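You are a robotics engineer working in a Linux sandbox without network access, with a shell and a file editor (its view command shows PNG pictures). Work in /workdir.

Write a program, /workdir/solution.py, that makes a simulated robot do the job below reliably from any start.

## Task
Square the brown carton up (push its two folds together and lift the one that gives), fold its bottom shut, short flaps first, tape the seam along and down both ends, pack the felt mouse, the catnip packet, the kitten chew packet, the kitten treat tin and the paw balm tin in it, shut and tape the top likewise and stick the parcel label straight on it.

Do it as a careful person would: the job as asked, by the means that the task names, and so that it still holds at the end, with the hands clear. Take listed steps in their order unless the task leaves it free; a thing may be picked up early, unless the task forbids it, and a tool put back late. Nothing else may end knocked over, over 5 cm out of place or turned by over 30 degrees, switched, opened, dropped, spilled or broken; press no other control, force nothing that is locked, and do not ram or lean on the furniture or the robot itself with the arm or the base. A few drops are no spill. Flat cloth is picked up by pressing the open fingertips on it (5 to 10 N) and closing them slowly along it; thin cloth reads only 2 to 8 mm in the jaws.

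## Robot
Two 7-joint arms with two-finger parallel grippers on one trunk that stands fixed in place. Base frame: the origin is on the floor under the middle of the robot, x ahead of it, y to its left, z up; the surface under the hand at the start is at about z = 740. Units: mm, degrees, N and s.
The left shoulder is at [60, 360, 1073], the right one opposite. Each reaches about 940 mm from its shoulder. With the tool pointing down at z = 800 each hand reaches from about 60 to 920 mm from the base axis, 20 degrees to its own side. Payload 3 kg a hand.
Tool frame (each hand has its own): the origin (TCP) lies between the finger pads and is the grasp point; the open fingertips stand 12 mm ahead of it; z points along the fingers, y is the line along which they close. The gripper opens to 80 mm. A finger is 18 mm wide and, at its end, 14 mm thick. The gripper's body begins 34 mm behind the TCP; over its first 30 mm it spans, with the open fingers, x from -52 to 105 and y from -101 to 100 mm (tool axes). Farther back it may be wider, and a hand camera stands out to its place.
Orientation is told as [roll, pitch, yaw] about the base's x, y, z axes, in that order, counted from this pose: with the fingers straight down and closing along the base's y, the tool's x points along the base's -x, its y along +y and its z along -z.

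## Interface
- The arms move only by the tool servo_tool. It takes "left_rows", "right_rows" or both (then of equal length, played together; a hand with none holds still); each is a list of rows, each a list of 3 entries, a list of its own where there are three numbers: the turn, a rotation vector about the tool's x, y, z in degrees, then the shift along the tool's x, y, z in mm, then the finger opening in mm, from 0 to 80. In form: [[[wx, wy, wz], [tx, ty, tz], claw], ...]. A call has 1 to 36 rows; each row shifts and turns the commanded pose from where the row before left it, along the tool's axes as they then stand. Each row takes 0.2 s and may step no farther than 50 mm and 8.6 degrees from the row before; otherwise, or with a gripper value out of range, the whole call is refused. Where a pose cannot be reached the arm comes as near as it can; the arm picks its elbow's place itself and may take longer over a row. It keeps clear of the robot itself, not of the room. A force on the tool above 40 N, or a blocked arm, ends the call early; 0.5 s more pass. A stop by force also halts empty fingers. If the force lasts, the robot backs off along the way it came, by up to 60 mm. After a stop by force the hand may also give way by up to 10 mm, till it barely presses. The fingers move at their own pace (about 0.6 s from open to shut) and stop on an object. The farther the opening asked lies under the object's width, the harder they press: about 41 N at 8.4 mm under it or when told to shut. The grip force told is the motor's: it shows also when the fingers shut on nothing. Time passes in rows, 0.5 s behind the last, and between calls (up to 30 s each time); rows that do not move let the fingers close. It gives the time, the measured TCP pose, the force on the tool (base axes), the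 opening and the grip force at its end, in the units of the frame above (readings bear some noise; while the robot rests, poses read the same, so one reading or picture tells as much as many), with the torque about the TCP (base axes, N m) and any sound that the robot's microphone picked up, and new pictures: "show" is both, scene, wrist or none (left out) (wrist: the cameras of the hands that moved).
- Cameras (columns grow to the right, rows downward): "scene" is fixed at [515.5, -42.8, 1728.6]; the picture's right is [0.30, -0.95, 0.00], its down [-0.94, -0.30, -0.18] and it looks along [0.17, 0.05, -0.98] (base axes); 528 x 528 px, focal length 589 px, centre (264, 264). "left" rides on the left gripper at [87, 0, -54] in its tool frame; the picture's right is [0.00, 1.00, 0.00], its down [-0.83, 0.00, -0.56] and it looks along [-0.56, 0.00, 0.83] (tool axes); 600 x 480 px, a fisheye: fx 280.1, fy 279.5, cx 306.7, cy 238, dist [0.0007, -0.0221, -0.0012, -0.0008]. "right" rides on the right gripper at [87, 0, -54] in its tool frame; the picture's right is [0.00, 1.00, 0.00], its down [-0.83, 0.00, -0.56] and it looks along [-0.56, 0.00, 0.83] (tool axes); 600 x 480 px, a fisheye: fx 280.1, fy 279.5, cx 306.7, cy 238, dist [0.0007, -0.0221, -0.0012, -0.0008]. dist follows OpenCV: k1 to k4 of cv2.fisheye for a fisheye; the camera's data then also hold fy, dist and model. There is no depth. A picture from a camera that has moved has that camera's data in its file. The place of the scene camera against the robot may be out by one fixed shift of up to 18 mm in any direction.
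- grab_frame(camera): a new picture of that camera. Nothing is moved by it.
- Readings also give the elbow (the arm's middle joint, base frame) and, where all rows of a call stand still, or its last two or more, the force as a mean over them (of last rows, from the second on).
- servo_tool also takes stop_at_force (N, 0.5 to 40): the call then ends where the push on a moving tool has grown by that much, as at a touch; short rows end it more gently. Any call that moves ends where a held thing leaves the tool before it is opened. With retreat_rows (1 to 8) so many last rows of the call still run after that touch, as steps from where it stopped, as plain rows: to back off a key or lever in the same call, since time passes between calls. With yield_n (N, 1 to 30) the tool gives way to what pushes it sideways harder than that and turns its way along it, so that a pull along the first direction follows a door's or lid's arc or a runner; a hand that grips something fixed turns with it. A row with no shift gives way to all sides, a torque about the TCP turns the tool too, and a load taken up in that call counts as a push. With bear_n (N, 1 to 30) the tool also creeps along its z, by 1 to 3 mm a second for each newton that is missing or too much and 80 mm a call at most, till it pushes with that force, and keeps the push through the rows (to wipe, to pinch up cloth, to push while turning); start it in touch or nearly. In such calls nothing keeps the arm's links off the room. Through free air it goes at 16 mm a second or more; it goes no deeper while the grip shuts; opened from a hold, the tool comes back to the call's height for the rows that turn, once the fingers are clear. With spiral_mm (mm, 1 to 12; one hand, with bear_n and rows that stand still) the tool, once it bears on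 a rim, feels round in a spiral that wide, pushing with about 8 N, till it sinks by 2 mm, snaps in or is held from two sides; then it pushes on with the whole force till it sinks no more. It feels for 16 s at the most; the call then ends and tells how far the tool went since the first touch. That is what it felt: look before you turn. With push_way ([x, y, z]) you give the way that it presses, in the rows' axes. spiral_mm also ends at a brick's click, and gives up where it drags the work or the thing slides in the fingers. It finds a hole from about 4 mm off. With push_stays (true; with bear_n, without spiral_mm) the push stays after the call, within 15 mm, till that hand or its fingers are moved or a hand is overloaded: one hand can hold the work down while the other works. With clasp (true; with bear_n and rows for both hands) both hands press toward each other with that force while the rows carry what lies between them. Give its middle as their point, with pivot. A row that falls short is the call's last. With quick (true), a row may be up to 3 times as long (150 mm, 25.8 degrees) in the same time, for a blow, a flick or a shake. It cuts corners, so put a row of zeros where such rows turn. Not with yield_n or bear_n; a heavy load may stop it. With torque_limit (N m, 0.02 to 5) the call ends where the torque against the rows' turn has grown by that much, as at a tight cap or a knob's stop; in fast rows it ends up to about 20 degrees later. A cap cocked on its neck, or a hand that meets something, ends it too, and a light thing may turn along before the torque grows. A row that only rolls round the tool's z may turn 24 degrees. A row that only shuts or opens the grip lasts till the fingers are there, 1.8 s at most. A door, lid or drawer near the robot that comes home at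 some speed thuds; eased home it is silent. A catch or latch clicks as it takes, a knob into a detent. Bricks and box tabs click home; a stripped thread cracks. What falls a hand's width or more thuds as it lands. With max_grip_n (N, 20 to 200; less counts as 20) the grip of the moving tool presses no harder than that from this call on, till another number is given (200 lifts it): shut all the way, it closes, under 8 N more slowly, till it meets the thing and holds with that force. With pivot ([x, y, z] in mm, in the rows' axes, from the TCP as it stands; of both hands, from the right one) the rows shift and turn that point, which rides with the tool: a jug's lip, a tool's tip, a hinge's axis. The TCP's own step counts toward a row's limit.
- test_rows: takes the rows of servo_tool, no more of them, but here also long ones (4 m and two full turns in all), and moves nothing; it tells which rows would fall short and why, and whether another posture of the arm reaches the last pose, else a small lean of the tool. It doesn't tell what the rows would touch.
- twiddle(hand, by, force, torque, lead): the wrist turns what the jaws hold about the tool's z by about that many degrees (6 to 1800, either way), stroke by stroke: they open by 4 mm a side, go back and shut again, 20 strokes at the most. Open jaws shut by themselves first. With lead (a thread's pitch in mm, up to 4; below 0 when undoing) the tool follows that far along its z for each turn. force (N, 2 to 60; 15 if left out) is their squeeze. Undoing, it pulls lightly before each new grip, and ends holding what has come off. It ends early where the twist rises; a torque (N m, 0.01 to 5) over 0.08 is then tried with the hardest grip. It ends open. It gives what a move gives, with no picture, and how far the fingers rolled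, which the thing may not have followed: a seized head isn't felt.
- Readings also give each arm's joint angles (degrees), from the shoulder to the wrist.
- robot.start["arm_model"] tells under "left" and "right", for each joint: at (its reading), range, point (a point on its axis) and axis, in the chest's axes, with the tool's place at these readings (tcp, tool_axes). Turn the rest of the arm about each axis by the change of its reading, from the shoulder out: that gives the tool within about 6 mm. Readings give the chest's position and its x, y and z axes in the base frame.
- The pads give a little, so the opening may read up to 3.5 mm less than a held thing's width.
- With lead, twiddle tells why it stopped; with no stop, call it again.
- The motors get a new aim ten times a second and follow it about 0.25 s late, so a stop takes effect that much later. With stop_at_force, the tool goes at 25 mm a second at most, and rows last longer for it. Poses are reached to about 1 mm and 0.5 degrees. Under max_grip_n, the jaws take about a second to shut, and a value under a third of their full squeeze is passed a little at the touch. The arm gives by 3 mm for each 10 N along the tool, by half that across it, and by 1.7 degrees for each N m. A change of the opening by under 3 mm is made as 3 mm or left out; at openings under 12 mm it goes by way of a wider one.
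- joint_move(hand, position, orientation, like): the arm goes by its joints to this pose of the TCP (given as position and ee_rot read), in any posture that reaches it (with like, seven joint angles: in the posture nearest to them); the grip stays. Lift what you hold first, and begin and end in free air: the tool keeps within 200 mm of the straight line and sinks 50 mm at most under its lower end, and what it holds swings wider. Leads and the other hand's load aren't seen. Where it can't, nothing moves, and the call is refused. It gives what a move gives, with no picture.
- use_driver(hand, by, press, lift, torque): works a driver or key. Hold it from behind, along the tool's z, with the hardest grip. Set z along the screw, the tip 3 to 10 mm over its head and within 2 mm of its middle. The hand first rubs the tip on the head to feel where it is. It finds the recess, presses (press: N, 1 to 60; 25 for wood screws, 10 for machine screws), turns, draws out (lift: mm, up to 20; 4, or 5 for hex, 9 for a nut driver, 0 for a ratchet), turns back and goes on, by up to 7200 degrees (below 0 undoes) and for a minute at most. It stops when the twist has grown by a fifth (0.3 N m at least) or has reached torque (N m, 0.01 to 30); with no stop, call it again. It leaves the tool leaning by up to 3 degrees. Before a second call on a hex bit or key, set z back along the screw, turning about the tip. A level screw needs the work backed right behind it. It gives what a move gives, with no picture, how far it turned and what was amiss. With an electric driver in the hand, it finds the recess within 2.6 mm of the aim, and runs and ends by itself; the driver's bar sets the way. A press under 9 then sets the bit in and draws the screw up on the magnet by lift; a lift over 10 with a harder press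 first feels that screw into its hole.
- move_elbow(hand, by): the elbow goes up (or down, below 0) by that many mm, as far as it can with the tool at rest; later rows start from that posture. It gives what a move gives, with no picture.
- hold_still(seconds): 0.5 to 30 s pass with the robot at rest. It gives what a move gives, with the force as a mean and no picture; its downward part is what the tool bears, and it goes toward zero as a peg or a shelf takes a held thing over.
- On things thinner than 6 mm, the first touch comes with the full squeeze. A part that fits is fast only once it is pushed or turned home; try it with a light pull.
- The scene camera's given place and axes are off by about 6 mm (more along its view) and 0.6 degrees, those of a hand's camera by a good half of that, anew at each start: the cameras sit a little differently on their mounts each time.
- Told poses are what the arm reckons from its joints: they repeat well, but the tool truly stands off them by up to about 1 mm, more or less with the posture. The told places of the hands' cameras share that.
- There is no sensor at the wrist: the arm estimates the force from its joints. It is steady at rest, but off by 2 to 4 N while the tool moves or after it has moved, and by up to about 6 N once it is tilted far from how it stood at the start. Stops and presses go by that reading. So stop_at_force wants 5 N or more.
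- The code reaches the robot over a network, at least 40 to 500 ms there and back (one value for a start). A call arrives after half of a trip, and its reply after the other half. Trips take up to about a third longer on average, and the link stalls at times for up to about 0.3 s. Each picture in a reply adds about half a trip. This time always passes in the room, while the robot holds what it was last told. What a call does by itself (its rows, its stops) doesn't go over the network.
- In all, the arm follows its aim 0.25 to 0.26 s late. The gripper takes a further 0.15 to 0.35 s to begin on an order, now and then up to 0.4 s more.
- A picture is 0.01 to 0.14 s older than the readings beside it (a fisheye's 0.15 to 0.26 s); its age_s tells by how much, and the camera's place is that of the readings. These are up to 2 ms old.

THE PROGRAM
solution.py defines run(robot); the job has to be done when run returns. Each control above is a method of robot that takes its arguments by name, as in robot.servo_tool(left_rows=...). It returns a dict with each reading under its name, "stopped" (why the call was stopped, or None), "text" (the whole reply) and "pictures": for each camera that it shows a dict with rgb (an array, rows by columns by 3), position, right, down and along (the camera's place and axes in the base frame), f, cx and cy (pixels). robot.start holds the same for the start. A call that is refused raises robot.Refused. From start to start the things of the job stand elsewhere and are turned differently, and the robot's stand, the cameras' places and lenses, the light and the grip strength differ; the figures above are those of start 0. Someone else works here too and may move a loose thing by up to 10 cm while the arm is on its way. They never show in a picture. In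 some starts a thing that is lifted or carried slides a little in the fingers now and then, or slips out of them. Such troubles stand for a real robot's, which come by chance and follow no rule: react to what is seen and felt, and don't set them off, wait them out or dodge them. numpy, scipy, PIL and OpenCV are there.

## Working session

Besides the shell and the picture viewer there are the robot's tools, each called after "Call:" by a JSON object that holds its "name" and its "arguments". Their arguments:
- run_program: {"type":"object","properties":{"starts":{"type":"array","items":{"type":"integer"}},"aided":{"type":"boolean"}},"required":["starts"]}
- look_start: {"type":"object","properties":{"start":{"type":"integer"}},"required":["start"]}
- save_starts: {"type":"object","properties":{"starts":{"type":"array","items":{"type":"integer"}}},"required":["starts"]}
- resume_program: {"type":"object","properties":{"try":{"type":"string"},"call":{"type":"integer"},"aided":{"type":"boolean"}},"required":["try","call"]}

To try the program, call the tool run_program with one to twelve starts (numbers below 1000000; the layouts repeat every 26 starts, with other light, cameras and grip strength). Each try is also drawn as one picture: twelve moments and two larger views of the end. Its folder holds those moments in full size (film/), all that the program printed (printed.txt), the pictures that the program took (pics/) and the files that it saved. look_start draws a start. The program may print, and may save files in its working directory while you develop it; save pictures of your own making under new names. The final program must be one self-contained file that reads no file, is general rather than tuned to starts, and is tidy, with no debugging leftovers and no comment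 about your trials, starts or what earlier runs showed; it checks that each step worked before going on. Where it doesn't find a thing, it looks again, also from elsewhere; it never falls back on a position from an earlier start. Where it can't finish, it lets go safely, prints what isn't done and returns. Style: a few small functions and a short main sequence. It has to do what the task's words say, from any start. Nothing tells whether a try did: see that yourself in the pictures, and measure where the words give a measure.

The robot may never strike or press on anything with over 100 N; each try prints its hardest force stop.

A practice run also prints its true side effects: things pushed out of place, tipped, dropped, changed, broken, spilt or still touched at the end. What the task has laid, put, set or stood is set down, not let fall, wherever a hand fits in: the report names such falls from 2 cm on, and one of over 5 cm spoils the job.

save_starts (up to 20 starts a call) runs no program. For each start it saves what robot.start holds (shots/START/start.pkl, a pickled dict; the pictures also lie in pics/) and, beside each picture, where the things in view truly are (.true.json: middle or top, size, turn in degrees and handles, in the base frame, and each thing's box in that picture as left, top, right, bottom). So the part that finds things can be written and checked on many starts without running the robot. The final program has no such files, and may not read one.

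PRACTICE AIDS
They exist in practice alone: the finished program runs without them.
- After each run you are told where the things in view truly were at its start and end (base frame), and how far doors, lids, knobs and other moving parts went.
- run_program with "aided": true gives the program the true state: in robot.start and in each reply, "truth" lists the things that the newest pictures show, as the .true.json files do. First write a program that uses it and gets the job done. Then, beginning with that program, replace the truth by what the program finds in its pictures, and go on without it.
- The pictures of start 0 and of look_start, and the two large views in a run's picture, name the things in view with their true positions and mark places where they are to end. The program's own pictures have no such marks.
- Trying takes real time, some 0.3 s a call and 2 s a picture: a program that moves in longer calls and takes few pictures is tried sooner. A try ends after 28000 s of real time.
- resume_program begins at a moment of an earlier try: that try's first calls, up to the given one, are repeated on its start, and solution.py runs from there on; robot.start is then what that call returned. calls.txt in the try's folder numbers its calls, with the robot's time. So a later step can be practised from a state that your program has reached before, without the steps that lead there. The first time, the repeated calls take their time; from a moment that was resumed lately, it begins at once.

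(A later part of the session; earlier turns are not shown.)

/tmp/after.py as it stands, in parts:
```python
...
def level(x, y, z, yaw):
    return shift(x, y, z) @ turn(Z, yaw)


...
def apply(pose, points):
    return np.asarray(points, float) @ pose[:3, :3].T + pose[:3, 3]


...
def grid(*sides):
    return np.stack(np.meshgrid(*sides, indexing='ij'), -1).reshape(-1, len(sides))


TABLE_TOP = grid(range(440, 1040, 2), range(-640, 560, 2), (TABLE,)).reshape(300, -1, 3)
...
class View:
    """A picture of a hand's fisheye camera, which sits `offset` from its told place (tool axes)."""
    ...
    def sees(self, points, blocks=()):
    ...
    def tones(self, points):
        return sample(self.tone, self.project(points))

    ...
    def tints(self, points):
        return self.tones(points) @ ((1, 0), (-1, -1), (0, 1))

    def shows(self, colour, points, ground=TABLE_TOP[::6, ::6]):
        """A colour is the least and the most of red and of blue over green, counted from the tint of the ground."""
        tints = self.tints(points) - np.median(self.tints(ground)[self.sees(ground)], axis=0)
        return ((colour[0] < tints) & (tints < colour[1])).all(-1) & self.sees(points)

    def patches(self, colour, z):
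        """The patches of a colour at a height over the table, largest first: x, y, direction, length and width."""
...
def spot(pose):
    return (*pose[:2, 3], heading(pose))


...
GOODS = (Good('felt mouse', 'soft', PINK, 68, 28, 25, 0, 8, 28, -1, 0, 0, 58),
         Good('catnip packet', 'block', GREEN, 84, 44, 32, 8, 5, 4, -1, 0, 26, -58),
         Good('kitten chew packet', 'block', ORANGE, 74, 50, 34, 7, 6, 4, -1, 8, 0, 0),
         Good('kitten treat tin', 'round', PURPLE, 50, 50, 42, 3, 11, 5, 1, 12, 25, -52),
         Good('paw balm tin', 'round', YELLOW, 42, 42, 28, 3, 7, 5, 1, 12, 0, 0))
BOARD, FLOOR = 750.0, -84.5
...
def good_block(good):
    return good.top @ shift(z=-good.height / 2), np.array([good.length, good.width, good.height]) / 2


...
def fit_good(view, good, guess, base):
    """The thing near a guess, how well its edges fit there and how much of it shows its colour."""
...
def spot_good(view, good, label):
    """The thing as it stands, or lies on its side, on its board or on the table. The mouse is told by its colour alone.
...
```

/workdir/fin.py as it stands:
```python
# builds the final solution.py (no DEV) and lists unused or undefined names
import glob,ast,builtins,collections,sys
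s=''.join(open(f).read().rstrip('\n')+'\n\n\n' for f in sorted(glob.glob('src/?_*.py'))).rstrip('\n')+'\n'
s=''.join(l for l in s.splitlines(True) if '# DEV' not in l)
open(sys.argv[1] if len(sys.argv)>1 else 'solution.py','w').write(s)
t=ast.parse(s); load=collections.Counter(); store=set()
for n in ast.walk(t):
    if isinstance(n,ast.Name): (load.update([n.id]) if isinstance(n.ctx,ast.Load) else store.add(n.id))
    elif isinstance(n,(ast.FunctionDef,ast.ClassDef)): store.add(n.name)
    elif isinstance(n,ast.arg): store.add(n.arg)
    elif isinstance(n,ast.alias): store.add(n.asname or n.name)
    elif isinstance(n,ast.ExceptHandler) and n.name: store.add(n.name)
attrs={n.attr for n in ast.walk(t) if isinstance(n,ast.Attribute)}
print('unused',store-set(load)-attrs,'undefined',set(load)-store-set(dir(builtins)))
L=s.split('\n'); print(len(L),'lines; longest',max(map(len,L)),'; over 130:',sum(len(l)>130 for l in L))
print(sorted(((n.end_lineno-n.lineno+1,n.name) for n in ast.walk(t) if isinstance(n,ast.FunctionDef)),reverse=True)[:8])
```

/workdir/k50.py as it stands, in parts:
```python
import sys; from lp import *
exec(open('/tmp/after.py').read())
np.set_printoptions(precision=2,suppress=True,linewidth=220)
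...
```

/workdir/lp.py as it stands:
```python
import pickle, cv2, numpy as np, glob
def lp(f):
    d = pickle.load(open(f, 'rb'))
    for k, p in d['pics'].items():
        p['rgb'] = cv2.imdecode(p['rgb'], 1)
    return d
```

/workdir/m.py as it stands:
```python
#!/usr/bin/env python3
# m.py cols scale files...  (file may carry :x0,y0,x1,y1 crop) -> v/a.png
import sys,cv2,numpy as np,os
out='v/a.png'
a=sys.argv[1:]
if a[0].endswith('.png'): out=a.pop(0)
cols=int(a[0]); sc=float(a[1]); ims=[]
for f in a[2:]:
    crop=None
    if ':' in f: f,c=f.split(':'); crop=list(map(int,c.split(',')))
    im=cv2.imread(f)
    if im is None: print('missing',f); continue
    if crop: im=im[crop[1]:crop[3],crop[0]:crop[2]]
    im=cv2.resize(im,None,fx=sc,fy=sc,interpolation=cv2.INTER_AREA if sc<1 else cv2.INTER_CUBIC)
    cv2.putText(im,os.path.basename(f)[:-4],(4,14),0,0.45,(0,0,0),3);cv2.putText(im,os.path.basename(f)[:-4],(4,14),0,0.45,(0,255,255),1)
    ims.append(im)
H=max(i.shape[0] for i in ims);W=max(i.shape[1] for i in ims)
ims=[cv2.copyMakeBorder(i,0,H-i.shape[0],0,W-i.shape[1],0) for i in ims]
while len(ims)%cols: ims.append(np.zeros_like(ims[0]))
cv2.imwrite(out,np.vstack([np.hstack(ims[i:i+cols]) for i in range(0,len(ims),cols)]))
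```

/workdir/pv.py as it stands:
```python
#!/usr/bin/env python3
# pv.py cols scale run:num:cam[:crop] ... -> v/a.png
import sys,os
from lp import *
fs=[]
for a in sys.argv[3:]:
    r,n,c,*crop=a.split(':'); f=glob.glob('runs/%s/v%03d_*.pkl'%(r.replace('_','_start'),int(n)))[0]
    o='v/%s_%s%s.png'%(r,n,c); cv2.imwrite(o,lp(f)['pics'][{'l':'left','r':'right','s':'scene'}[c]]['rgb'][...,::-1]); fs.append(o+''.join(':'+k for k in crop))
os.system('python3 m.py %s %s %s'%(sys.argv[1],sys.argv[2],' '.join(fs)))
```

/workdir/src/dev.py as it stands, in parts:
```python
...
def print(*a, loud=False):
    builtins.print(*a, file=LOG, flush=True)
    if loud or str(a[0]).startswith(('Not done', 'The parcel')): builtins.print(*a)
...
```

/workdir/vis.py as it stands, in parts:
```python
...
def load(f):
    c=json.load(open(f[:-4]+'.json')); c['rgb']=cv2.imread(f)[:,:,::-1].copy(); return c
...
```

```bash
cd /workdir && cat runs/124_start1006/log.txt | head -40; ls runs/124_start1006; cat runs/123_start1001/log.txt | head -50; ls runs/123_start1001; python3 pv.py 2 1 124_1006:1:l 123_1001:1:l
```

```text
STEP #0 t=508 pack the catnip packet
SEE 1 #5 t=516 catnip packet [809.2 297.4 -88.5] q0.26 err [-0.8 -0.6] (0, 809, 297, -89, 0.26, 0.7) (0, 835, 192, -41, 0.25, 0.6) 
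   choice [180   0   0   0] 11 [809.2 297.4 782. ] 32
SEE 2 #9 t=523 catnip packet [809.3 298.7 -87.3] q0.30 err [-0.7  0.7] (0, 809, 299, -87, 0.3, 0.7) (0, 809, 299, -87, 0.3, 0.7) 
   choice [180   0   0   0] 11 [809.3 298.7 782. ] 32
FAILED #12 t=530 the hand met something on its way to the catnip packet | pick:1494 < pack:1567
end #12 t=530 l[808.1 307.  796.2] F[0.1 1.3 2. ] w65 q[ -5  58  13  71 -14  53 -77] r[ 640.2 -480.4 1079.3] F[-1.4  0.2 -0.9] w0 q[  -3    8   -9  108    1   65 -102]
SEE 3 #15 t=530 failed None q0.00 err  
While trying to pack the catnip packet: the hand met something on its way to the catnip packet.
Not done: pack the catnip packet.
calls.txt
ck0.pkl
film
film.png
log.txt
pics
printed.txt
solution.py
v001_packet.pkl
v002_packet.pkl
v003_failed.pkl
STEP #0 t=449 pack the felt mouse
SEE 1 #5 t=459 felt mouse [648.  159.6   4.1] q0.16 err [20.   0.6] 
   choice [180 -30   0 -30] -10 [648.  159.6 775. ] 25
   #8 NOTE left hand out of reach, approached as far as the arm can: row 1 (row 1: the arm is stretched; short by 3.0 mm and 1.0 degrees)
FAILED #8 t=465 a pose was out of reach | move:187 < go:192 < hover_at:1459 < hover:1482 < home_in:485 < pick:1485 < pack:1567
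end #8 t=465 l[702.2 133.3 985. ] F[2.5 2.  1.7] w52 q[ 16  65  17  27 -16 119  -3] r[ 640.1 -479.7 1080.6] F[ 0.9  1.  -0.2] w0 q[  -3    7   -9  108    1   65 -102]
SEE 2 #11 t=465 failed None q0.00 err  
While trying to pack the felt mouse: a pose was out of reach.
   #16 NOTE left hand out of reach, approached as far as the arm can: row 1 (row 1: the arm is stretched; short by 16.0 mm and 0.0 degrees)
STEP #17 t=477 pack the felt mouse
SEE 3 #20 t=485 carton [ 581.5 -114.2  -19.    -2.2   -1.7   -1.    -1.3  -29.8] q0.20 err [0.6 0.9 1.  0.4] bt-29 fb90 ft0 lb89 lt0 rt0 
   packed
   in box felt mouse 0
SEE 4 #23 t=491 carton [ 581.9 -114.6  -19.1   -2.1   -1.7   -0.5   -0.6  -30.5] q0.17 err [0.9 0.6 0.9 0.6] bb90 bt-29 fb90 ft0 lb89 lt0 rt0 
   packed
   in box felt mouse 0
SEE 5 #28 t=498 felt mouse [647.9 159.9   4.4] q0.15 err [19.9  0.9] 
   choice [180 -30   0 -30] -10 [647.9 159.9 775. ] 25
   #31 NOTE left hand out of reach, approached as far as the arm can: row 1 (row 1: the arm is stretched; short by 4.0 mm and 0.0 degrees)
FAILED #31 t=504 a pose was out of reach | move:187 < go:192 < hover_at:1459 < hover:1482 < home_in:485 < pick:1485 < pack:1567
end #31 t=504 l[701.6 133.4 984.3] F[1.3 0.3 3.3] w50 q[ 20  64   3  28  -5 118  -5] r[ 639.6 -480.  1079.4] F[1.5 0.2 0.2] w14 q[  -4    7   -8  108    1   65 -102]
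SEE 6 #34 t=504 failed None q0.00 err  
While trying to pack the felt mouse: a pose was out of reach.
   #38 NOTE left hand out of reach, approached as far as the arm can: row 1 (row 1: the arm is stretched; short by 16.0 mm and 0.0 degrees)
Not done: pack the felt mouse.
calls.txt
ck0.pkl
ck17.pkl
film
film.png
log.txt
pics
printed.txt
solution.py
v001_mouse.pkl
v002_failed.pkl
v003_carton.pkl
v004_carton.pkl
v005_mouse.pkl
v006_failed.pkl
```

View /workdir/v/a.png

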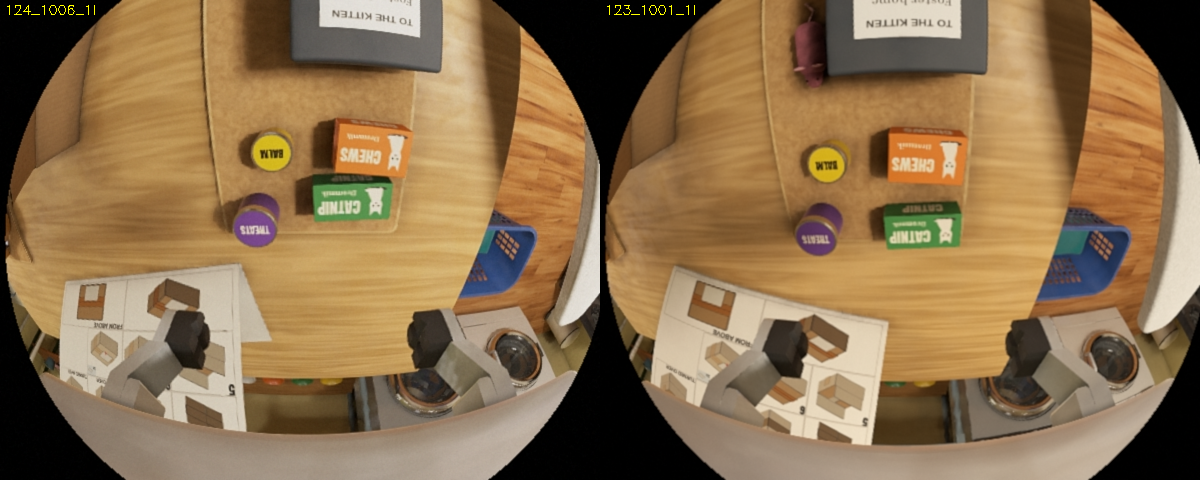

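```bash
cd /workdir && python3 fin.py /tmp/after.py >/dev/null; cat > k51.py <<'E'
import sys,pickle; from lp import *
exec(open('/tmp/after.py').read())
np.set_printoptions(precision=2,suppress=True,linewidth=220)
f,ck=sys.argv[1:3]
d=lp(f); v=View(d['pics']['left'],d['poses']['left'],d['offset']['left'])
name,state,_,_=pickle.load(open(ck,'rb')); label=state['label']
print(spot(label))
for g in GOODS:
    s=spot_good(v,g,label)
    print(g.name, s and (np.array(spot(s.top)),s.height), d['truth'].get(g.name,{}).get('centre'), d['truth'].get(g.name,{}).get('yaw'))
    for base in (BOARD,):
        for p in v.patches(g.colour, base+0.6*g.height)[:6]:
            print('     ',np.array(p), *( (np.array(spot(r[0].top)),r[1],r[2]) for r in [fit_good(v,g,p[:3],base)] if g.shape!='soft' and p[3]<130))
E
python3 k51.py runs/124_start1006/v001_packet.pkl runs/124_start1006/ck0.pkl
```

```text
(np.float64(581.9024614373898), np.float64(296.7698028854422), np.float64(-0.23238004022949568))
felt mouse None [639.0, -125.0, 760.0] -82.0
      [814.8  200.6   63.43  30.41  15.21]
catnip packet (array([809.22, 297.44, -88.53]), 32) [810.0, 298.0, 766.0] -87.0
      [811. 299. -90.  86.  54.] (array([809.22, 297.44, -88.53]), np.float64(0.2611774682921784), np.float64(0.68))
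kitten chew packet (array([751.12, 314.35, -93.3 ]), 34) [752.0, 315.0, 767.0] -93.0
      [739.08 293.86 -73.74  73.36  40.56] (array([751.12, 314.35, -93.3 ]), np.float64(0.25285173735351696), np.float64(0.368))
      [811.68 540.75  47.73  55.56  30.54] (array([815.17, 551.11, 135.05]), np.float64(0.08242062394206634), np.float64(0.304))
      [1016. -196.  -90.   32.   20.] (array([1034.16, -177.42,  -96.75]), np.float64(0.10130560366823173), np.float64(0.2))
      [780. 547. -90.  22.  16.] (array([751.54, 533.4 ,  -4.43]), np.float64(0.14905747490804858), np.float64(0.152))
      [1010.   -146.    -45.     11.31   11.31] (array([1015.81, -169.81,  -36.12]), np.float64(0.1337792827929275), np.float64(0.24))
      [772.   282.   -45.    11.31  11.31] (array([787.16, 280.02, -43.87]), np.float64(0.09054250293020812), np.float64(0.2))
kitten treat tin (array([835.52, 192.25, -40.45]), 42) [836.0, 193.0, 771.0] -90.0
      [838.12 195.47 -40.6   67.68  47.07] (array([835.52, 192.25, -40.45]), np.float64(0.24552567573259013), np.float64(0.584))
      [924.5  501.5   45.    25.46  18.38] (array([933.95, 493.78,  44.98]), np.float64(0.13268219579919108), np.float64(0.056))
paw balm tin (array([755.07, 214.26, -63.81]), 28) [756.0, 215.0, 764.0] -90.0
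      [759.   213.   -63.43  38.46  36.67] (array([755.07, 214.26, -63.81]), np.float64(0.16624815732535775), np.float64(0.776))
```

```bash
cd /workdir && cat > k52.py <<'E'
import sys,pickle; from lp import *
exec(open('/tmp/after.py').read())
np.set_printoptions(precision=2,suppress=True,linewidth=220)
d=lp('runs/124_start1006/v001_packet.pkl'); v=View(d['pics']['left'],d['poses']['left'],d['offset']['left'])
G=TABLE_TOP[::6,::6]; g0=np.median(v.tints(G)[v.sees(G)],axis=0); print(g0)
for g in GOODS[1:]:
    t=d['truth'][g.name]; top=level(*t['centre'][:2],t['centre'][2]+g.height/2,t['yaw'])
    P=apply(top,grid(np.linspace(-.45,.45,20)*g.length,np.linspace(-.45,.45,20)*g.width,(0,)))
    T=v.tints(P)-g0
    print(g.name,np.percentile(T,[5,25,50,75,95],axis=0).T)
E
python3 k52.py; ls runs/124_start1006/pics; ls runs/117_start1006/pics | wc -l; ls runs/118_start1006/*.pkl | wc -l; du -sh runs; df -h . | tail -1; nproc
```

```text
[ 0.24 -0.46]
catnip packet [[-0.72 -0.67 -0.5  -0.31 -0.21]
 [-0.13 -0.1  -0.02  0.23  0.38]]
kitten chew packet [[-0.19 -0.05  0.16  0.2   0.22]
 [-0.35 -0.27 -0.19  0.16  0.37]]
kitten treat tin [[-0.11  0.01  0.12  0.22  0.24]
 [-0.02  0.45  0.77  1.04  1.07]]
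paw balm tin [[-0.11 -0.11 -0.09 -0.02  0.05]
 [-1.15 -1.06 -0.81 -0.26 -0.01]]
285_left.json
285_left.png
287_left.json
287_left.png
291_left.json
291_left.png
295_left.json
295_left.png
296_right.json
296_right.png
297_scene.json
297_scene.png
188
74
7.4G	runs
/dev/vda        252G  9.1G   73G  12% /
2
```

```bash
cd /workdir && cat > k53.py <<'E'
import sys,pickle; from lp import *
exec(open('/tmp/after.py').read())
np.set_printoptions(precision=2,suppress=True,linewidth=220)
done=set()
for f in sorted(glob.glob('runs/*/v*_mouse.pkl'))[::-1]:
    st=f.split('/')[1].split('start')[1]
    if st in done or int(f.split('/')[1][:3])<90: continue
    try: d=lp(f)
    except Exception: continue
    if 'left' not in d['pics'] or 'kitten chew packet' not in d['truth'] or abs(d['poses']['left'][2,3]-990)>5: continue
    done.add(st)
    v=View(d['pics']['left'],d['poses']['left'],d['offset']['left'])
    G=TABLE_TOP[::6,::6]; T=v.tints(G)[v.sees(G)]; g0=np.median(T,axis=0)
    g=GOODS[2]
    t=d['truth'][g.name]; top=level(*t['centre'][:2],t['centre'][2]+g.height/2,t['yaw'])
    P=apply(top,grid(np.linspace(-.45,.45,20)*g.length,np.linspace(-.45,.45,20)*g.width,(0,)))
    C=v.tints(P)-g0; k=C[:,0]>np.median(C[:,0])
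    m,h=good_block(g._replace(top=top))
    share=v.shows(g.colour, apply(m, h * grid(*[np.linspace(-0.7, 0.7, 5)] * 3))).mean()
    print(f[5:], g0, 'ground95', np.percentile(T-g0,95,axis=0)[0].round(2), 'chew', np.median(C[k],axis=0), np.median(np.exp(v.tones(P))[k]-10,axis=0).round(), 'share %.2f'%share)
E
python3 k53.py
```

```text
123_start1001/v005_mouse.pkl [ 0.27 -0.49] ground95 0.14 chew [ 0.26 -0.35] [223. 127.  49.] share 0.49
118_start1007/v028_mouse.pkl [ 0.24 -0.45] ground95 0.14 chew [ 0.21 -0.29] [232. 145.  64.] share 0.38
118_start1006/v022_mouse.pkl [ 0.24 -0.47] ground95 0.13 chew [ 0.19 -0.27] [219. 138.  61.] share 0.34
116_start108/v022_mouse.pkl [ 0.22 -0.48] ground95 0.13 chew [ 0.25 -0.26] [222. 134.  59.] share 0.46
116_start107/v022_mouse.pkl [ 0.25 -0.49] ground95 0.13 chew [ 0.18 -0.26] [236. 149.  65.] share 0.28
116_start106/v021_mouse.pkl [ 0.28 -0.45] ground95 0.15 chew [ 0.29 -0.35] [232. 127.  52.] share 0.46
116_start105/v021_mouse.pkl [ 0.29 -0.49] ground95 0.09 chew [ 0.25 -0.19] [239. 134.  63.] share 0.51
113_start99/v021_mouse.pkl [ 0.24 -0.49] ground95 0.13 chew [ 0.24 -0.26] [245. 148.  64.] share 0.44
113_start98/v023_mouse.pkl [ 0.22 -0.44] ground95 0.15 chew [ 0.23 -0.26] [236. 146.  67.] share 0.41
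113_start97/v022_mouse.pkl [ 0.27 -0.51] ground95 0.12 chew [ 0.26 -0.26] [204. 116.  48.] share 0.46
113_start96/v022_mouse.pkl [ 0.27 -0.51] ground95 0.12 chew [ 0.25 -0.25] [228. 132.  56.] share 0.43
113_start95/v022_mouse.pkl [ 0.3 -0.5] ground95 0.15 chew [ 0.28 -0.41] [201. 108.  38.] share 0.48
113_start94/v024_mouse.pkl [ 0.29 -0.48] ground95 0.15 chew [ 0.24 -0.4 ] [219. 126.  46.] share 0.46
113_start103/v022_mouse.pkl [ 0.26 -0.49] ground95 0.12 chew [ 0.25 -0.26] [228. 132.  57.] share 0.46
113_start102/v021_mouse.pkl [ 0.26 -0.44] ground95 0.14 chew [ 0.26 -0.29] [215. 123.  54.] share 0.46
113_start100/v022_mouse.pkl [ 0.26 -0.47] ground95 0.16 chew [ 0.32 -0.43] [177.  94.  33.] share 0.51
109_start93/v022_mouse.pkl [ 0.26 -0.46] ground95 0.16 chew [ 0.28 -0.36] [254. 144.  58.] share 0.50
109_start92/v040_mouse.pkl [ 0.23 -0.53] ground95 0.12 chew [ 0.19 -0.25] [221. 142.  59.] share 0.27
109_start91/v022_mouse.pkl [ 0.19 -0.44] ground95 0.14 chew [ 0.3  -0.32] [173. 101.  42.] share 0.53
109_start90/v022_mouse.pkl [ 0.22 -0.45] ground95 0.13 chew [ 0.21 -0.32] [206. 130.  55.] share 0.38
109_start89/v023_mouse.pkl [ 0.23 -0.46] ground95 0.13 chew [ 0.28 -0.34] [246. 143.  58.] share 0.50
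109_start88/v022_mouse.pkl [ 0.26 -0.53] ground95 0.14 chew [ 0.21 -0.27] [238. 145.  60.] share 0.39
109_start87/v029_mouse.pkl [ 0.28 -0.51] ground95 0.15 chew [ 0.42 -0.25] [131.  60.  23.] share 0.00
109_start81/v023_mouse.pkl [ 0.24 -0.51] ground95 0.12 chew [ 0.27 -0.25] [194. 113.  47.] share 0.45
109_start79/v021_mouse.pkl [ 0.25 -0.52] ground95 0.08 chew [ 0.28 -0.22] [187. 105.  45.] share 0.58
109_start70/v030_mouse.pkl [ 0.26 -0.47] ground95 0.12 chew [ 0.22 -0.27] [244. 147.  64.] share 0.43
103_start86/v022_mouse.pkl [ 0.29 -0.51] ground95 0.1 chew [ 0.24 -0.25] [232. 133.  56.] share 0.44
103_start85/v022_mouse.pkl [ 0.25 -0.5 ] ground95 0.1 chew [ 0.22 -0.18] [199. 119.  54.] share 0.44
103_start84/v022_mouse.pkl [ 0.27 -0.49] ground95 0.13 chew [ 0.28 -0.26] [197. 108.  45.] share 0.48
103_start83/v022_mouse.pkl [ 0.25 -0.46] ground95 0.16 chew [ 0.3  -0.44] [189. 104.  36.] share 0.54
103_start82/v021_mouse.pkl [ 0.22 -0.48] ground95 0.13 chew [ 0.25 -0.23] [253. 153.  70.] share 0.42
103_start80/v022_mouse.pkl [ 0.26 -0.51] ground95 0.14 chew [ 0.2  -0.36] [254. 157.  60.] share 0.38
103_start77/v021_mouse.pkl [ 0.29 -0.5 ] ground95 0.11 chew [ 0.27 -0.26] [250. 139.  60.] share 0.43
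103_start76/v022_mouse.pkl [ 0.24 -0.44] ground95 0.15 chew [ 0.28 -0.29] [224. 129.  57.] share 0.52
103_start75/v021_mouse.pkl [ 0.25 -0.46] ground95 0.13 chew [ 0.28 -0.27] [201. 115.  50.] share 0.51
102_start64/v001_mouse.pkl [ 0.25 -0.47] ground95 0.15 chew [ 0.31 -0.34] [195. 107.  42.] share 0.49
100_start73/v021_mouse.pkl [ 0.26 -0.48] ground95 0.12 chew [ 0.26 -0.25] [207. 119.  52.] share 0.45
100_start72/v023_mouse.pkl [ 0.26 -0.47] ground95 0.13 chew [ 0.29 -0.29] [212. 118.  49.] share 0.50
100_start71/v022_mouse.pkl [ 0.23 -0.48] ground95 0.15 chew [ 0.29 -0.26] [227. 131.  58.] share 0.47
100_start69/v022_mouse.pkl [ 0.24 -0.46] ground95 0.15 chew [ 0.23 -0.44] [225. 137.  49.] share 0.48
100_start68/v027_mouse.pkl [ 0.23 -0.45] ground95 0.13 chew [ 0.26 -0.37] [215. 127.  50.] share 0.52
098_start67/v022_mouse.pkl [ 0.23 -0.44] ground95 0.14 chew [ 0.14 -0.32] [254. 172.  75.] share 0.02
098_start66/v025_mouse.pkl [ 0.33 -0.54] ground95 0.11 chew [ 0.26 -0.25] [237. 127.  52.] share 0.49
098_start65/v022_mouse.pkl [ 0.24 -0.49] ground95 0.17 chew [ 0.33 -0.35] [211. 116.  44.] share 0.55
098_start63/v021_mouse.pkl [ 0.26 -0.54] ground95 0.14 chew [ 0.27 -0.35] [221. 126.  46.] share 0.46
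098_start62/v021_mouse.pkl [ 0.25 -0.51] ground95 0.13 chew [ 0.26 -0.28] [217. 126.  52.] share 0.48
093_start61/v023_mouse.pkl [ 0.28 -0.5 ] ground95 0.08 chew [ 0.27 -0.29] [226. 126.  51.] share 0.50
093_start59/v021_mouse.pkl [ 0.26 -0.52] ground95 0.1 chew [ 0.26 -0.2 ] [212. 123.  54.] share 0.51
093_start56/v030_mouse.pkl [ 0.27 -0.47] ground95 0.12 chew [ 0.27 -0.24] [240. 135.  61.] share 0.49
093_start54/v023_mouse.pkl [ 0.26 -0.49] ground95 0.16 chew [ 0.32 -0.36] [186. 100.  37.] share 0.50
093_start53/v029_mouse.pkl [ 0.24 -0.45] ground95 0.08 chew [ 0.23 -0.16] [191. 115.  58.] share 0.46
092_start29/v013_mouse.pkl [ 0.24 -0.43] ground95 0.12 chew [ 0.25 -0.28] [238. 141.  64.] share 0.46
```

```bash
cd /workdir && grep -l "choose_grip\|pushes" *.py | head; cat kin.py; python3 -c "
import pickle; L=pickle.load(open('layouts.pkl','rb')); print(type(L), len(L)); x=L[0] if isinstance(L,list) else next(iter(L.values())); print(x if len(str(x))<3500 else str(x)[:3500])"
```

```text
g11.py
k15.py
k24.py
solution.py
t_pack.py
x_near.py
import numpy as np, pickle
from scipy.spatial.transform import Rotation as Rot
AM=pickle.load(open('/workdir/shots/0/start.pkl','rb'))['arm_model']
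CH=np.array([0,0,1073.])
def skew(a): return np.array([[0,-a[2],a[1]],[a[2],0,-a[0]],[-a[1],a[0],0]])
class Arm:
    def __init__(s,h):
        m=AM[h]; s.at=np.array(m['at']); s.rng=np.array(m['range']); s.pt=np.array(m['point'])+CH; s.ax=np.array(m['axis']); s.ax/=np.linalg.norm(s.ax,axis=1)[:,None]
        s.tcp=np.array(m['tcp'])+CH; u,_,vt=np.linalg.svd(np.array(m['tool_axes']).T); s.R=u@vt; s.K=[skew(a) for a in s.ax]; s.K2=[k@k for k in s.K]
    def fk(s,q):
        R=np.eye(3);t=np.zeros(3);P=[];A=[]
        for i,d in enumerate(np.radians(q-s.at)):
            P.append(R@s.pt[i]+t);A.append(R@s.ax[i])
            E=np.eye(3)+np.sin(d)*s.K[i]+(1-np.cos(d))*s.K2[i]
            t=t+R@(s.pt[i]-E@s.pt[i]);R=R@E
        return R@s.tcp+t,R@s.R,np.array(P),np.array(A)
    def ik(s,p,R,q0,it=60,centre=0.0):
        q=np.array(q0,float); mid=s.rng.mean(1); half=(s.rng[:,1]-s.rng[:,0])/2
        for k in range(it):
            a,B,P,A=s.fk(q); e=np.r_[(p-a)/300,Rot.from_matrix(R@B.T).as_rotvec()]
            if np.linalg.norm(e)<2e-4 and (centre==0 or k>it-10): break
            J=np.vstack([np.cross(A,a-P).T/300,A.T]); Ji=J.T@np.linalg.inv(J@J.T+1e-4*np.eye(6))
            dq=Ji@e
            if centre and k<it-10: dq+=(np.eye(7)-Ji@J)@(-centre*((q-mid)/half)**5)
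            dq=np.degrees(dq); dq*=min(1,15/(np.abs(dq).max()+1e-9)); q=np.clip(q+dq,s.rng[:,0],s.rng[:,1])
        a,B,P,A=s.fk(q)
        return q,np.linalg.norm(p-a)+300*Rot.from_matrix(R@B.T).magnitude()
    def margin(s,q): return min((q-s.rng[:,0]).min(),(s.rng[:,1]-q).min())
ARM={h:Arm(h) for h in ('left','right')}
if __name__=='__main__':
    print(ARM['left'].fk(np.array([11.2, 46.9, 11.5, 100.0, -14.8, 34.7, -58.5]))[:2]); print(ARM['right'].fk(np.array([3.2, 38.7, 0.7, 112.5, -1.1, 28.5, -85.3]))[:2])
<class 'dict'> 26
{'brown carton': {'name': 'brown carton', 'centre': [666.0, -18.0, 742.0], 'size': [220.0, 91.0, 4.0], 'yaw': -90.0, 'tilt': 0, 'foot_top_z': [740.0, 743.0], 'box': [44, 207, 122, 257]}, 'felt mouse': {'name': 'felt mouse', 'centre': [661.0, 173.0, 762.0], 'size': [85.0, 28.0, 25.0], 'yaw': 0.0, 'tilt': 0, 'foot_top_z': [749.0, 774.0], 'box': [135, 209, 159, 270]}, 'brown carton inside': {'name': 'brown carton inside', 'top': [627.0, -18.0, 828.0], 'size': [208.0, 158.0], 'yaw': -90.0}, 'catnip packet': {'name': 'catnip packet', 'centre': [836.0, 313.0, 766.0], 'size': [84.0, 44.0, 32.0], 'yaw': -88.0, 'tilt': 0, 'foot_top_z': [750.0, 782.0], 'box': [222, 308, 278, 342]}, 'kitten chew packet': {'name': 'kitten chew packet', 'centre': [752.0, 315.0, 767.0], 'size': [74.0, 50.0, 34.0], 'yaw': -93.0, 'tilt': 0, 'foot_top_z': [750.0, 784.0], 'box': [215, 272, 271, 311]}, 'kitten treat tin': {'name': 'kitten treat tin', 'centre': [836.0, 193.0, 771.0], 'size': [50.0, 50.0, 42.0], 'yaw': -90.0, 'tilt': 0, 'foot_top_z': [750.0, 792.0], 'box': [172, 305, 202, 323]}, 'paw balm tin': {'name': 'paw balm tin', 'centre': [756.0, 215.0, 764.0], 'size': [42.0, 42.0, 28.0], 'yaw': -90.0, 'tilt': 0, 'foot_top_z': [750.0, 778.0], 'box': [169, 274, 200, 305]}, 'parcel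 label': {'name': 'parcel label', 'centre': [583.0, 297.0, 825.0], 'size': [76.0, 114.0, 0.0], 'yaw': -90.0, 'tilt': 0, 'foot_top_z': [824.0, 826.0], 'box': [143, 149, 240, 255]}, 'brown carton back bottom flap': {'name': 'brown carton back bottom flap', 'centre': [576.0, -188.0, 752.0], 'handles': [[542.0, -223.0, 752.0]], 'moves': 'turns', 'axis': [-0.01, -1.0, 0.0], 'pivot': [620.0, -188.0, 752.0], 'now': 0.0, 'shut_open': [90.0, 0.0], 'box': [2, 171, 49, 222]}, 'brown carton back wall': {'name': 'brown carton back wall', 'centre': [665.0, -188.0, 752.0], 'moves': 'turns', 'axis': [-1.0, 0.01, 0.0], 'pivot': [665.0, -298.0, 750.0], 'now': 178.0, 'shut_open': [90.0, 0.0], 'box': [5, 215, 62, 257]}, 'label feeder': {'name': 'label feeder', 'centre': [609.0, 297.0, 787.0], 'size': [120.0, 118.0, 75.0], 'yaw': -90.0, 'tilt': 0, 'foot_top_z': [750.0, 825.0], 'box': [139, 158, 269, 274]}, 'brown carton front bottom flap': {'name': 'brown carton front bottom flap', 'centre': [577.0, -18.0, 742.0], 'handles': [[543.0, 18.0, 742.0]], 'moves': 'turns', 'axis': [0.01, 1.0, 0.0], 'pivot': [621.0, -18.0, 742.0], 'now': 0.0, 'shut_open': [90.0, 0.0], 'box': [71, 130, 188, 198]}, 'brown carton left bottom flap': {'name': 'brown carton left bottom flap', 'centre': [581.0, 7.0, 749.0], 'handles': [[546.0, -20.0, 750.0]], 'moves': 'turns', 'axis': [-0.01, -1.0, 0.03], 'pivot': [625.0, 7.0, 749.0], 'now': 0.0, 'shut_open': [90.0, 0.0], 'box': [85, 135, 186, 200]}, 'brown carton left wall': {'name': 'brown carton left wall', 'centre': [666.0, 7.0, 749.0], 'moves': 'turns', 'axis': [-1.0, 0.01, 0.0], 'pivot': [666.0, -78.0, 750.0], 'now': 2.0, 'shut_open': [90.0, 0.0], 'box': [45, 212, 120, 260]}, 'brown carton back top flap': {'name': 'brown carton back top flap', 'centre': [754.0, -189.0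, 752.0], 'handles': [[789.0, -189.0, 752.0]], 'moves': 'turns', 'axis': [0.01, 1.0, 0.0], 'pivot': [711.0, -188.0, 752.0], 'now': 0.0, 'shut_open': [90.0, 0.0], 'box': [19, 254, 78, 289]}, 'brown carton front top flap': {'name': 'brown carton front top flap', 'centre': [755.0, -19.0, 742.0], 'handles': [[790.0, -19.0, 742.0]], 'moves': 'turns', 'axis': [-0.01, -1.0, 0.0], 'pivot': [712.0, -19.0, 742.0], 'now': 0.0, 'shut_ope
```

```bash
cd /workdir && grep -n "feeder_model" -A8 src/f_label.py | head -30; grep -n "^def spot\b\|^def spot(\|^def is_at\|^PLACE\|^RIM_UP\|^OPEN\|^def unless_moved" -A3 src/c_carton.py | head -50; grep -h "FAILED" runs/1{00,03,09,13,15,16,18}_*/log.txt | cut -c1-110 | sed 's/#[0-9]* t=[0-9]* //' | sort | uniq -c | sort -rn | head -30
```

```text
8:def feeder_model(x, y, yaw):
9-    label = level(x, y, 825, yaw)
10-    return solid((label, (LABEL_HALF, 38, 0.01)), (label @ shift(32, 0, -39), (53, 60, 36)))
11-
12-
13-def see_label(arms):
14-    def finder(views):
15:        found = locate(views, feeder_model, [(600, 290, 0)], (20, 20, 5), 0.35)
16-        label = None if found is None else level(*found[:2], 825, found[2])
17-        return label if label is not None and views[0].pale(apply(label, LABEL_FACE)) else None
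18-
19-    return find(arms, 'label', finder, ('left',))
20-
21-
22-def take_label(arms, label):
23-    """Pinch the end that overhangs the feeder and peel the label off."""
5:OPEN, SHUT = (0, 0, 0, -30), (90, 90, 90, 90)
6-PART_SHUT = ((55, 0, 0, -30), (55, 55, 0, -30), (87, 84, 42, -30), (88, 88, 52, 50))
7:PLACE = level(581, -115, 0, -20)
8-BEYOND_CARTON = hand((170, -30, 120))
9-POSTURE = {'down': (0, 10, 0, 110, 0, 60, 0), 'left ahead': (78, 38, -23, 113, -111, 64, 68),
10-           'right across': (-3, 22, 17, 114, 80, 75, 54), 'left clasp': (10, 40, 5, 110, 85, 85, -143),
--
52:def spot(pose):
53-    return (*pose[:2, 3], heading(pose))
54-
55-
56:def is_at(box, goal, slack=8):
57-    return np.linalg.norm((goal - box)[:2, 3]) < slack and abs(heading(goal) - heading(box)) < slack / 4
58-
59-
--
105:def unless_moved(box, seen):
106-    """A look from a poorer place only counts if the carton has clearly moved."""
107-    return seen if np.linalg.norm((seen - box)[:2, 3]) > 7 or abs(heading(seen) - heading(box)) > 4 else box
108-
     12 FAILED a pose was out of reach | move:148 < pick:1264 < pack:1339
      8 FAILED stopped in row 4 (left hand): the held thing left the tool; the commanded pose is now the  |
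      6 FAILED the tape gun cannot be found | find:435 < see_gun:903 < take_gun:913 < shut_and_tape:1023
      6 FAILED the lying carton cannot be found | find:453 < see_tube:546 < square_up:667
      3 FAILED the felt mouse is not well in the fingers | pick:1369 < pack:1437
      2 FAILED the robot refused a move: it found no way there; nothing moved | call:139 < jump:205 < take_
      2 FAILED the hand met something on its way to the catnip packet | pick:1363 < pack:1437
      2 FAILED stopped in row 10 (left hand): the held thing left the tool; the commanded pose is now the |
      1 FAILED the paw balm tin is not well in the fingers | pick:1369 < pack:1437
      1 FAILED the kitten treat tin is not well in the fingers | pick:1369 < pack:1437
      1 FAILED the kitten treat tin is not well in the fingers | pick:1271 < pack:1339
      1 FAILED the hand met something on its way to the kitten chew packet | pick:1265 < pack:1339
      1 FAILED the fingers do not get down beside the carton's fold | seat_fingers:626 < bend_creases:633 < s
      1 FAILED the fingers do not get down beside the carton's fold | seat_fingers:626 < bend_creases:633 < 
      1 FAILED the felt mouse is not well in the fingers | grasp:1433 < pick:1458 < pack:1530
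      1 FAILED stopped in row 8 (left hand): the held thing left the tool; the commanded pose is now the  |
      1 FAILED stopped in row 6 (left hand): the held thing left the tool; the commanded pose is now the  |
      1 FAILED stopped in row 6 (left hand): the force on the tool passed its limit at 40 N (the readings | m
      1 FAILED stopped in row 3 (left hand): the held thing left the tool; the commanded pose is now the  |
      1 FAILED stopped in row 23 (right hand): the held thing left the tool; the commanded pose is now th |
      1 FAILED stopped in row 11 (left hand): the arm was blocked (hand on something outside); the comman |
      1 FAILED a pose was out of reach | move:148 < pick:1272 < pack:1339
```

```bash
cd /workdir && cat > k54.py <<'E'
import sys,pickle,glob,numpy as np
L=pickle.load(open('layouts.pkl','rb'))
names=['felt mouse','catnip packet','kitten chew packet','kitten treat tin','paw balm tin']
for k in L: print(k,*[(n.split()[-2][:3],*map(int,L[k][n]['centre'][:2]),int(L[k][n]['yaw'])) for n in names+['parcel label'] if n in L[k]]) if k<26 and k%2==0 else None
for run in sorted(glob.glob('runs/*_start*')):
    if int(run[5:8])<76: continue
    st=int(run.split('start')[1]); lay=L[st%26]; last={n:np.array(lay[n]['centre']) for n in names if n in lay}
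    try: log=open(run+'/log.txt').read()
    except: continue
    if 'look round' not in log: continue
    for f in sorted(glob.glob(run+'/v*.pkl')):
        if not f.endswith(('mouse.pkl','packet.pkl','tin.pkl','failed.pkl')): continue
        T=pickle.load(open(f,'rb'))['truth']
        for n in last:
            if n in T:
                c=np.array(T[n]['centre'])
                if np.linalg.norm(c-last[n])>12 and c[1]>0:
                    print(run[5:],f.split('/')[-1],n,last[n],'->',c,'d',round(np.linalg.norm(c-last[n])),'yaw',lay[n]['yaw'],T[n]['yaw'],'tilt',T[n].get('tilt'),'SLIP' if 'left the tool' in log else '')
                last[n]=c
E
timeout 550 python3 k54.py
```

```text
0 ('fel', 661, 173, 0) ('cat', 836, 313, -88) ('che', 752, 315, -93) ('tre', 836, 193, -90) ('bal', 756, 215, -90) ('par', 583, 297, -90)
2 ('fel', 664, 127, -1) ('cat', 841, 265, -89) ('che', 757, 268, -94) ('tre', 839, 145, -91) ('bal', 760, 168, -91) ('par', 587, 252, -91)
4 ('fel', 661, 173, 0) ('cat', 836, 313, -88) ('che', 752, 315, -93) ('tre', 836, 193, -90) ('bal', 756, 215, -90) ('par', 583, 297, -90)
6 ('fel', 661, 173, 0) ('cat', 836, 313, -88) ('che', 752, 315, -93) ('tre', 836, 193, -90) ('bal', 756, 215, -90) ('par', 583, 297, -90)
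8 ('fel', 711, 223, 0) ('cat', 886, 363, -88) ('che', 802, 365, -93) ('tre', 886, 243, -90) ('bal', 806, 265, -90) ('par', 633, 347, -90)
10 ('fel', 661, 173, 0) ('cat', 836, 313, -88) ('che', 752, 315, -93) ('tre', 836, 193, -90) ('bal', 756, 215, -90) ('par', 583, 297, -90)
12 ('fel', 661, 123, 0) ('cat', 836, 263, -88) ('che', 752, 265, -93) ('tre', 836, 143, -90) ('bal', 756, 165, -90) ('par', 583, 247, -90)
14 ('fel', 661, 173, 0) ('cat', 836, 313, -88) ('che', 752, 315, -93) ('tre', 836, 193, -90) ('bal', 756, 215, -90) ('par', 583, 297, -90)
16 ('fel', 711, 123, 0) ('cat', 886, 263, -88) ('che', 802, 265, -93) ('tre', 886, 143, -90) ('bal', 806, 165, -90) ('par', 633, 247, -90)
18 ('fel', 661, 173, 0) ('cat', 836, 313, -88) ('che', 752, 315, -93) ('tre', 836, 193, -90) ('bal', 756, 215, -90) ('par', 583, 297, -90)
20 ('fel', 661, 173, 0) ('cat', 836, 313, -88) ('che', 752, 315, -93) ('tre', 836, 193, -90) ('bal', 756, 215, -90) ('par', 583, 297, -90)
22 ('fel', 711, 123, 0) ('cat', 886, 263, -88) ('che', 802, 265, -93) ('tre', 886, 143, -90) ('bal', 806, 165, -90) ('par', 633, 247, -90)
24 ('fel', 661, 173, 0) ('cat', 836, 313, -88) ('che', 752, 315, -93) ('tre', 836, 193, -90) ('bal', 756, 215, -90) ('par', 583, 297, -90)
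079_start42 v022_mouse.pkl felt mouse [711. 123. 762.] -> [627. 119. 762.] d 84 yaw 0.0 0.0 tilt 0 
079_start49 v023_failed.pkl felt mouse [661. 173. 762.] -> [604. 201. 762.] d 64 yaw 0.0 8.0 tilt 0 
079_start51 v022_failed.pkl felt mouse [661. 173. 762.] -> [591. 168. 762.] d 70 yaw 0.0 0.0 tilt 0 
087_start29 v043_failed.pkl kitten chew packet [751. 319. 767.] -> [667.  82. 757.] d 252 yaw -93.0 -126.0 tilt 0 SLIP
087_start29 v051_failed.pkl kitten treat tin [836. 193. 771.] -> [948. 313. 761.] d 164 yaw -90.0 164.0 tilt 0 SLIP
087_start46 v029_failed.pkl catnip packet [836. 313. 766.] -> [812. 268. 766.] d 51 yaw -88.0 -88.0 tilt 0 SLIP
087_start46 v045_failed.pkl paw balm tin [756. 215. 764.] -> [690. 454. 754.] d 248 yaw -90.0 -79.0 tilt 0 SLIP
093_start53 v045_failed.pkl kitten treat tin [836. 243. 771.] -> [838. 302. 771.] d 59 yaw -90.0 -91.0 tilt 0 SLIP
093_start53 v055_failed.pkl kitten treat tin [832. 309. 771.] -> [823. 355. 775.] d 47 yaw -90.0 -42.0 tilt 89 SLIP
093_start56 v024_failed.pkl felt mouse [661. 173. 762.] -> [595. 168. 762.] d 66 yaw 0.0 0.0 tilt 0 
093_start56 v030_mouse.pkl felt mouse [595. 168. 762.] -> [654. 169. 762.] d 59 yaw 0.0 3.0 tilt 0 
093_start61 v021_mouse.pkl felt mouse [711. 223. 762.] -> [629. 235. 762.] d 83 yaw 0.0 -1.0 tilt 0 
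093_start61 v023_mouse.pkl felt mouse [629. 235. 762.] -> [672. 230. 762.] d 43 yaw 0.0 -18.0 tilt 0 
098_start63 v039_failed.pkl paw balm tin [756. 165. 764.] -> [642.   5. 754.] d 197 yaw -90.0 -23.0 tilt 180 SLIP
098_start63 v049_tin.pkl paw balm tin [642.   5. 754.] -> [684.  54. 754.] d 65 yaw -90.0 -23.0 tilt 180 SLIP
098_start63 v054_tin.pkl kitten treat tin [529. -20. 768.] -> [560.   2. 768.] d 38 yaw -90.0 11.0 tilt 0 SLIP
100_start68 v023_mouse.pkl felt mouse [711. 123. 762.] -> [645. 124. 762.] d 66 yaw 0.0 0.0 tilt 0 
100_start68 v025_mouse.pkl felt mouse [645. 124. 762.] -> [666. 117. 762.] d 22 yaw 0.0 -10.0 tilt 20 
100_start68 v027_mouse.pkl felt mouse [666. 117. 762.] -> [691. 105. 762.] d 28 yaw 0.0 -16.0 tilt 20 
100_start69 v044_failed.pkl paw balm tin [806. 165. 764.] -> [710.  71. 761.] d 134 yaw -90.0 -95.0 tilt 88 SLIP
100_start69 v047_tin.pkl paw balm tin [710.  71. 761.] -> [698.  73. 761.] d 12 yaw -90.0 -11.0 tilt 88 SLIP
100_start69 v049_failed.pkl paw balm tin [698.  73. 761.] -> [711.  73. 786.] d 28 yaw -90.0 -3.0 tilt 87 SLIP
100_start69 v052_tin.pkl paw balm tin [711.  73. 786.] -> [709.  74. 760.] d 26 yaw -90.0 0.0 tilt 88 SLIP
100_start70 v043_failed.pkl paw balm tin [756. 215. 764.] -> [928.  23. 761.] d 258 yaw -90.0 -175.0 tilt 88 SLIP
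100_start71 v041_failed.pkl kitten treat tin [836. 193. 771.] -> [818. 252. 771.] d 62 yaw -90.0 -93.0 tilt 0 SLIP
103_start75 v035_failed.pkl kitten treat tin [836. 193. 771.] -> [824. 203. 771.] d 16 yaw -90.0 -90.0 tilt 0 SLIP
103_start79 v036_failed.pkl kitten treat tin [836. 243. 771.] -> [835. 186. 773.] d 57 yaw -90.0 104.0 tilt 76 SLIP
103_start79 v036_failed.pkl paw balm tin [756. 265. 764.] -> [756. 283. 764.] d 18 yaw -90.0 -54.0 tilt 0 SLIP
103_start79 v039_tin.pkl kitten treat tin [835. 186. 773.] -> [911.  67. 765.] d 141 yaw -90.0 -58.0 tilt 89 SLIP
103_start86 v034_failed.pkl kitten chew packet [802. 365. 767.] -> [854. 336. 767.] d 60 yaw -93.0 -96.0 tilt 0 SLIP
109_start70 v024_failed.pkl felt mouse [661. 173. 762.] -> [603. 200. 762.] d 64 yaw 0.0 13.0 tilt 0 SLIP
109_start70 v030_mouse.pkl felt mouse [603. 200. 762.] -> [682. 181. 762.] d 81 yaw 0.0 54.0 tilt 36 SLIP
109_start79 v027_failed.pkl catnip packet [836. 363. 766.] -> [817. 369. 766.] d 20 yaw -88.0 -85.0 tilt 0 SLIP
109_start79 v032_packet.pkl catnip packet [817. 369. 766.] -> [819. 337. 766.] d 32 yaw -88.0 -85.0 tilt 0 SLIP
109_start79 v047_failed.pkl kitten treat tin [836. 243. 771.] -> [804. 326. 771.] d 89 yaw -90.0 -97.0 tilt 0 SLIP
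109_start87 v023_failed.pkl felt mouse [711. 223. 762.] -> [632. 247. 762.] d 83 yaw 0.0 -1.0 tilt 0 
109_start87 v028_mouse.pkl felt mouse [632. 247. 762.] -> [533. 253. 753.] d 100 yaw 0.0 -12.0 tilt 37 
109_start89 v041_failed.pkl paw balm tin [756. 165. 764.] -> [749. 245. 764.] d 80 yaw -90.0 -96.0 tilt 0 
109_start92 v033_failed.pkl felt mouse [661. 173. 762.] -> [619. 211. 762.] d 57 yaw 0.0 21.0 tilt 20 
109_start92 v040_mouse.pkl felt mouse [619. 211. 762.] -> [666. 189. 762.] d 52 yaw 0.0 -36.0 tilt 0 
113_start103 v028_failed.pkl catnip packet [836. 313. 766.] -> [824. 285. 766.] d 30 yaw -88.0 -88.0 tilt 1 
113_start97 v036_failed.pkl kitten treat tin [836. 193. 771.] -> [673. 101. 761.] d 187 yaw -90.0 -28.0 tilt 0 SLIP
118_start1007 v023_failed.pkl felt mouse [661. 173. 762.] -> [610. 186. 762.] d 53 yaw 0.0 -1.0 tilt 0 SLIP
118_start1007 v028_mouse.pkl felt mouse [610. 186. 762.] -> [650. 181. 762.] d 40 yaw 0.0 -15.0 tilt 0 SLIP
```

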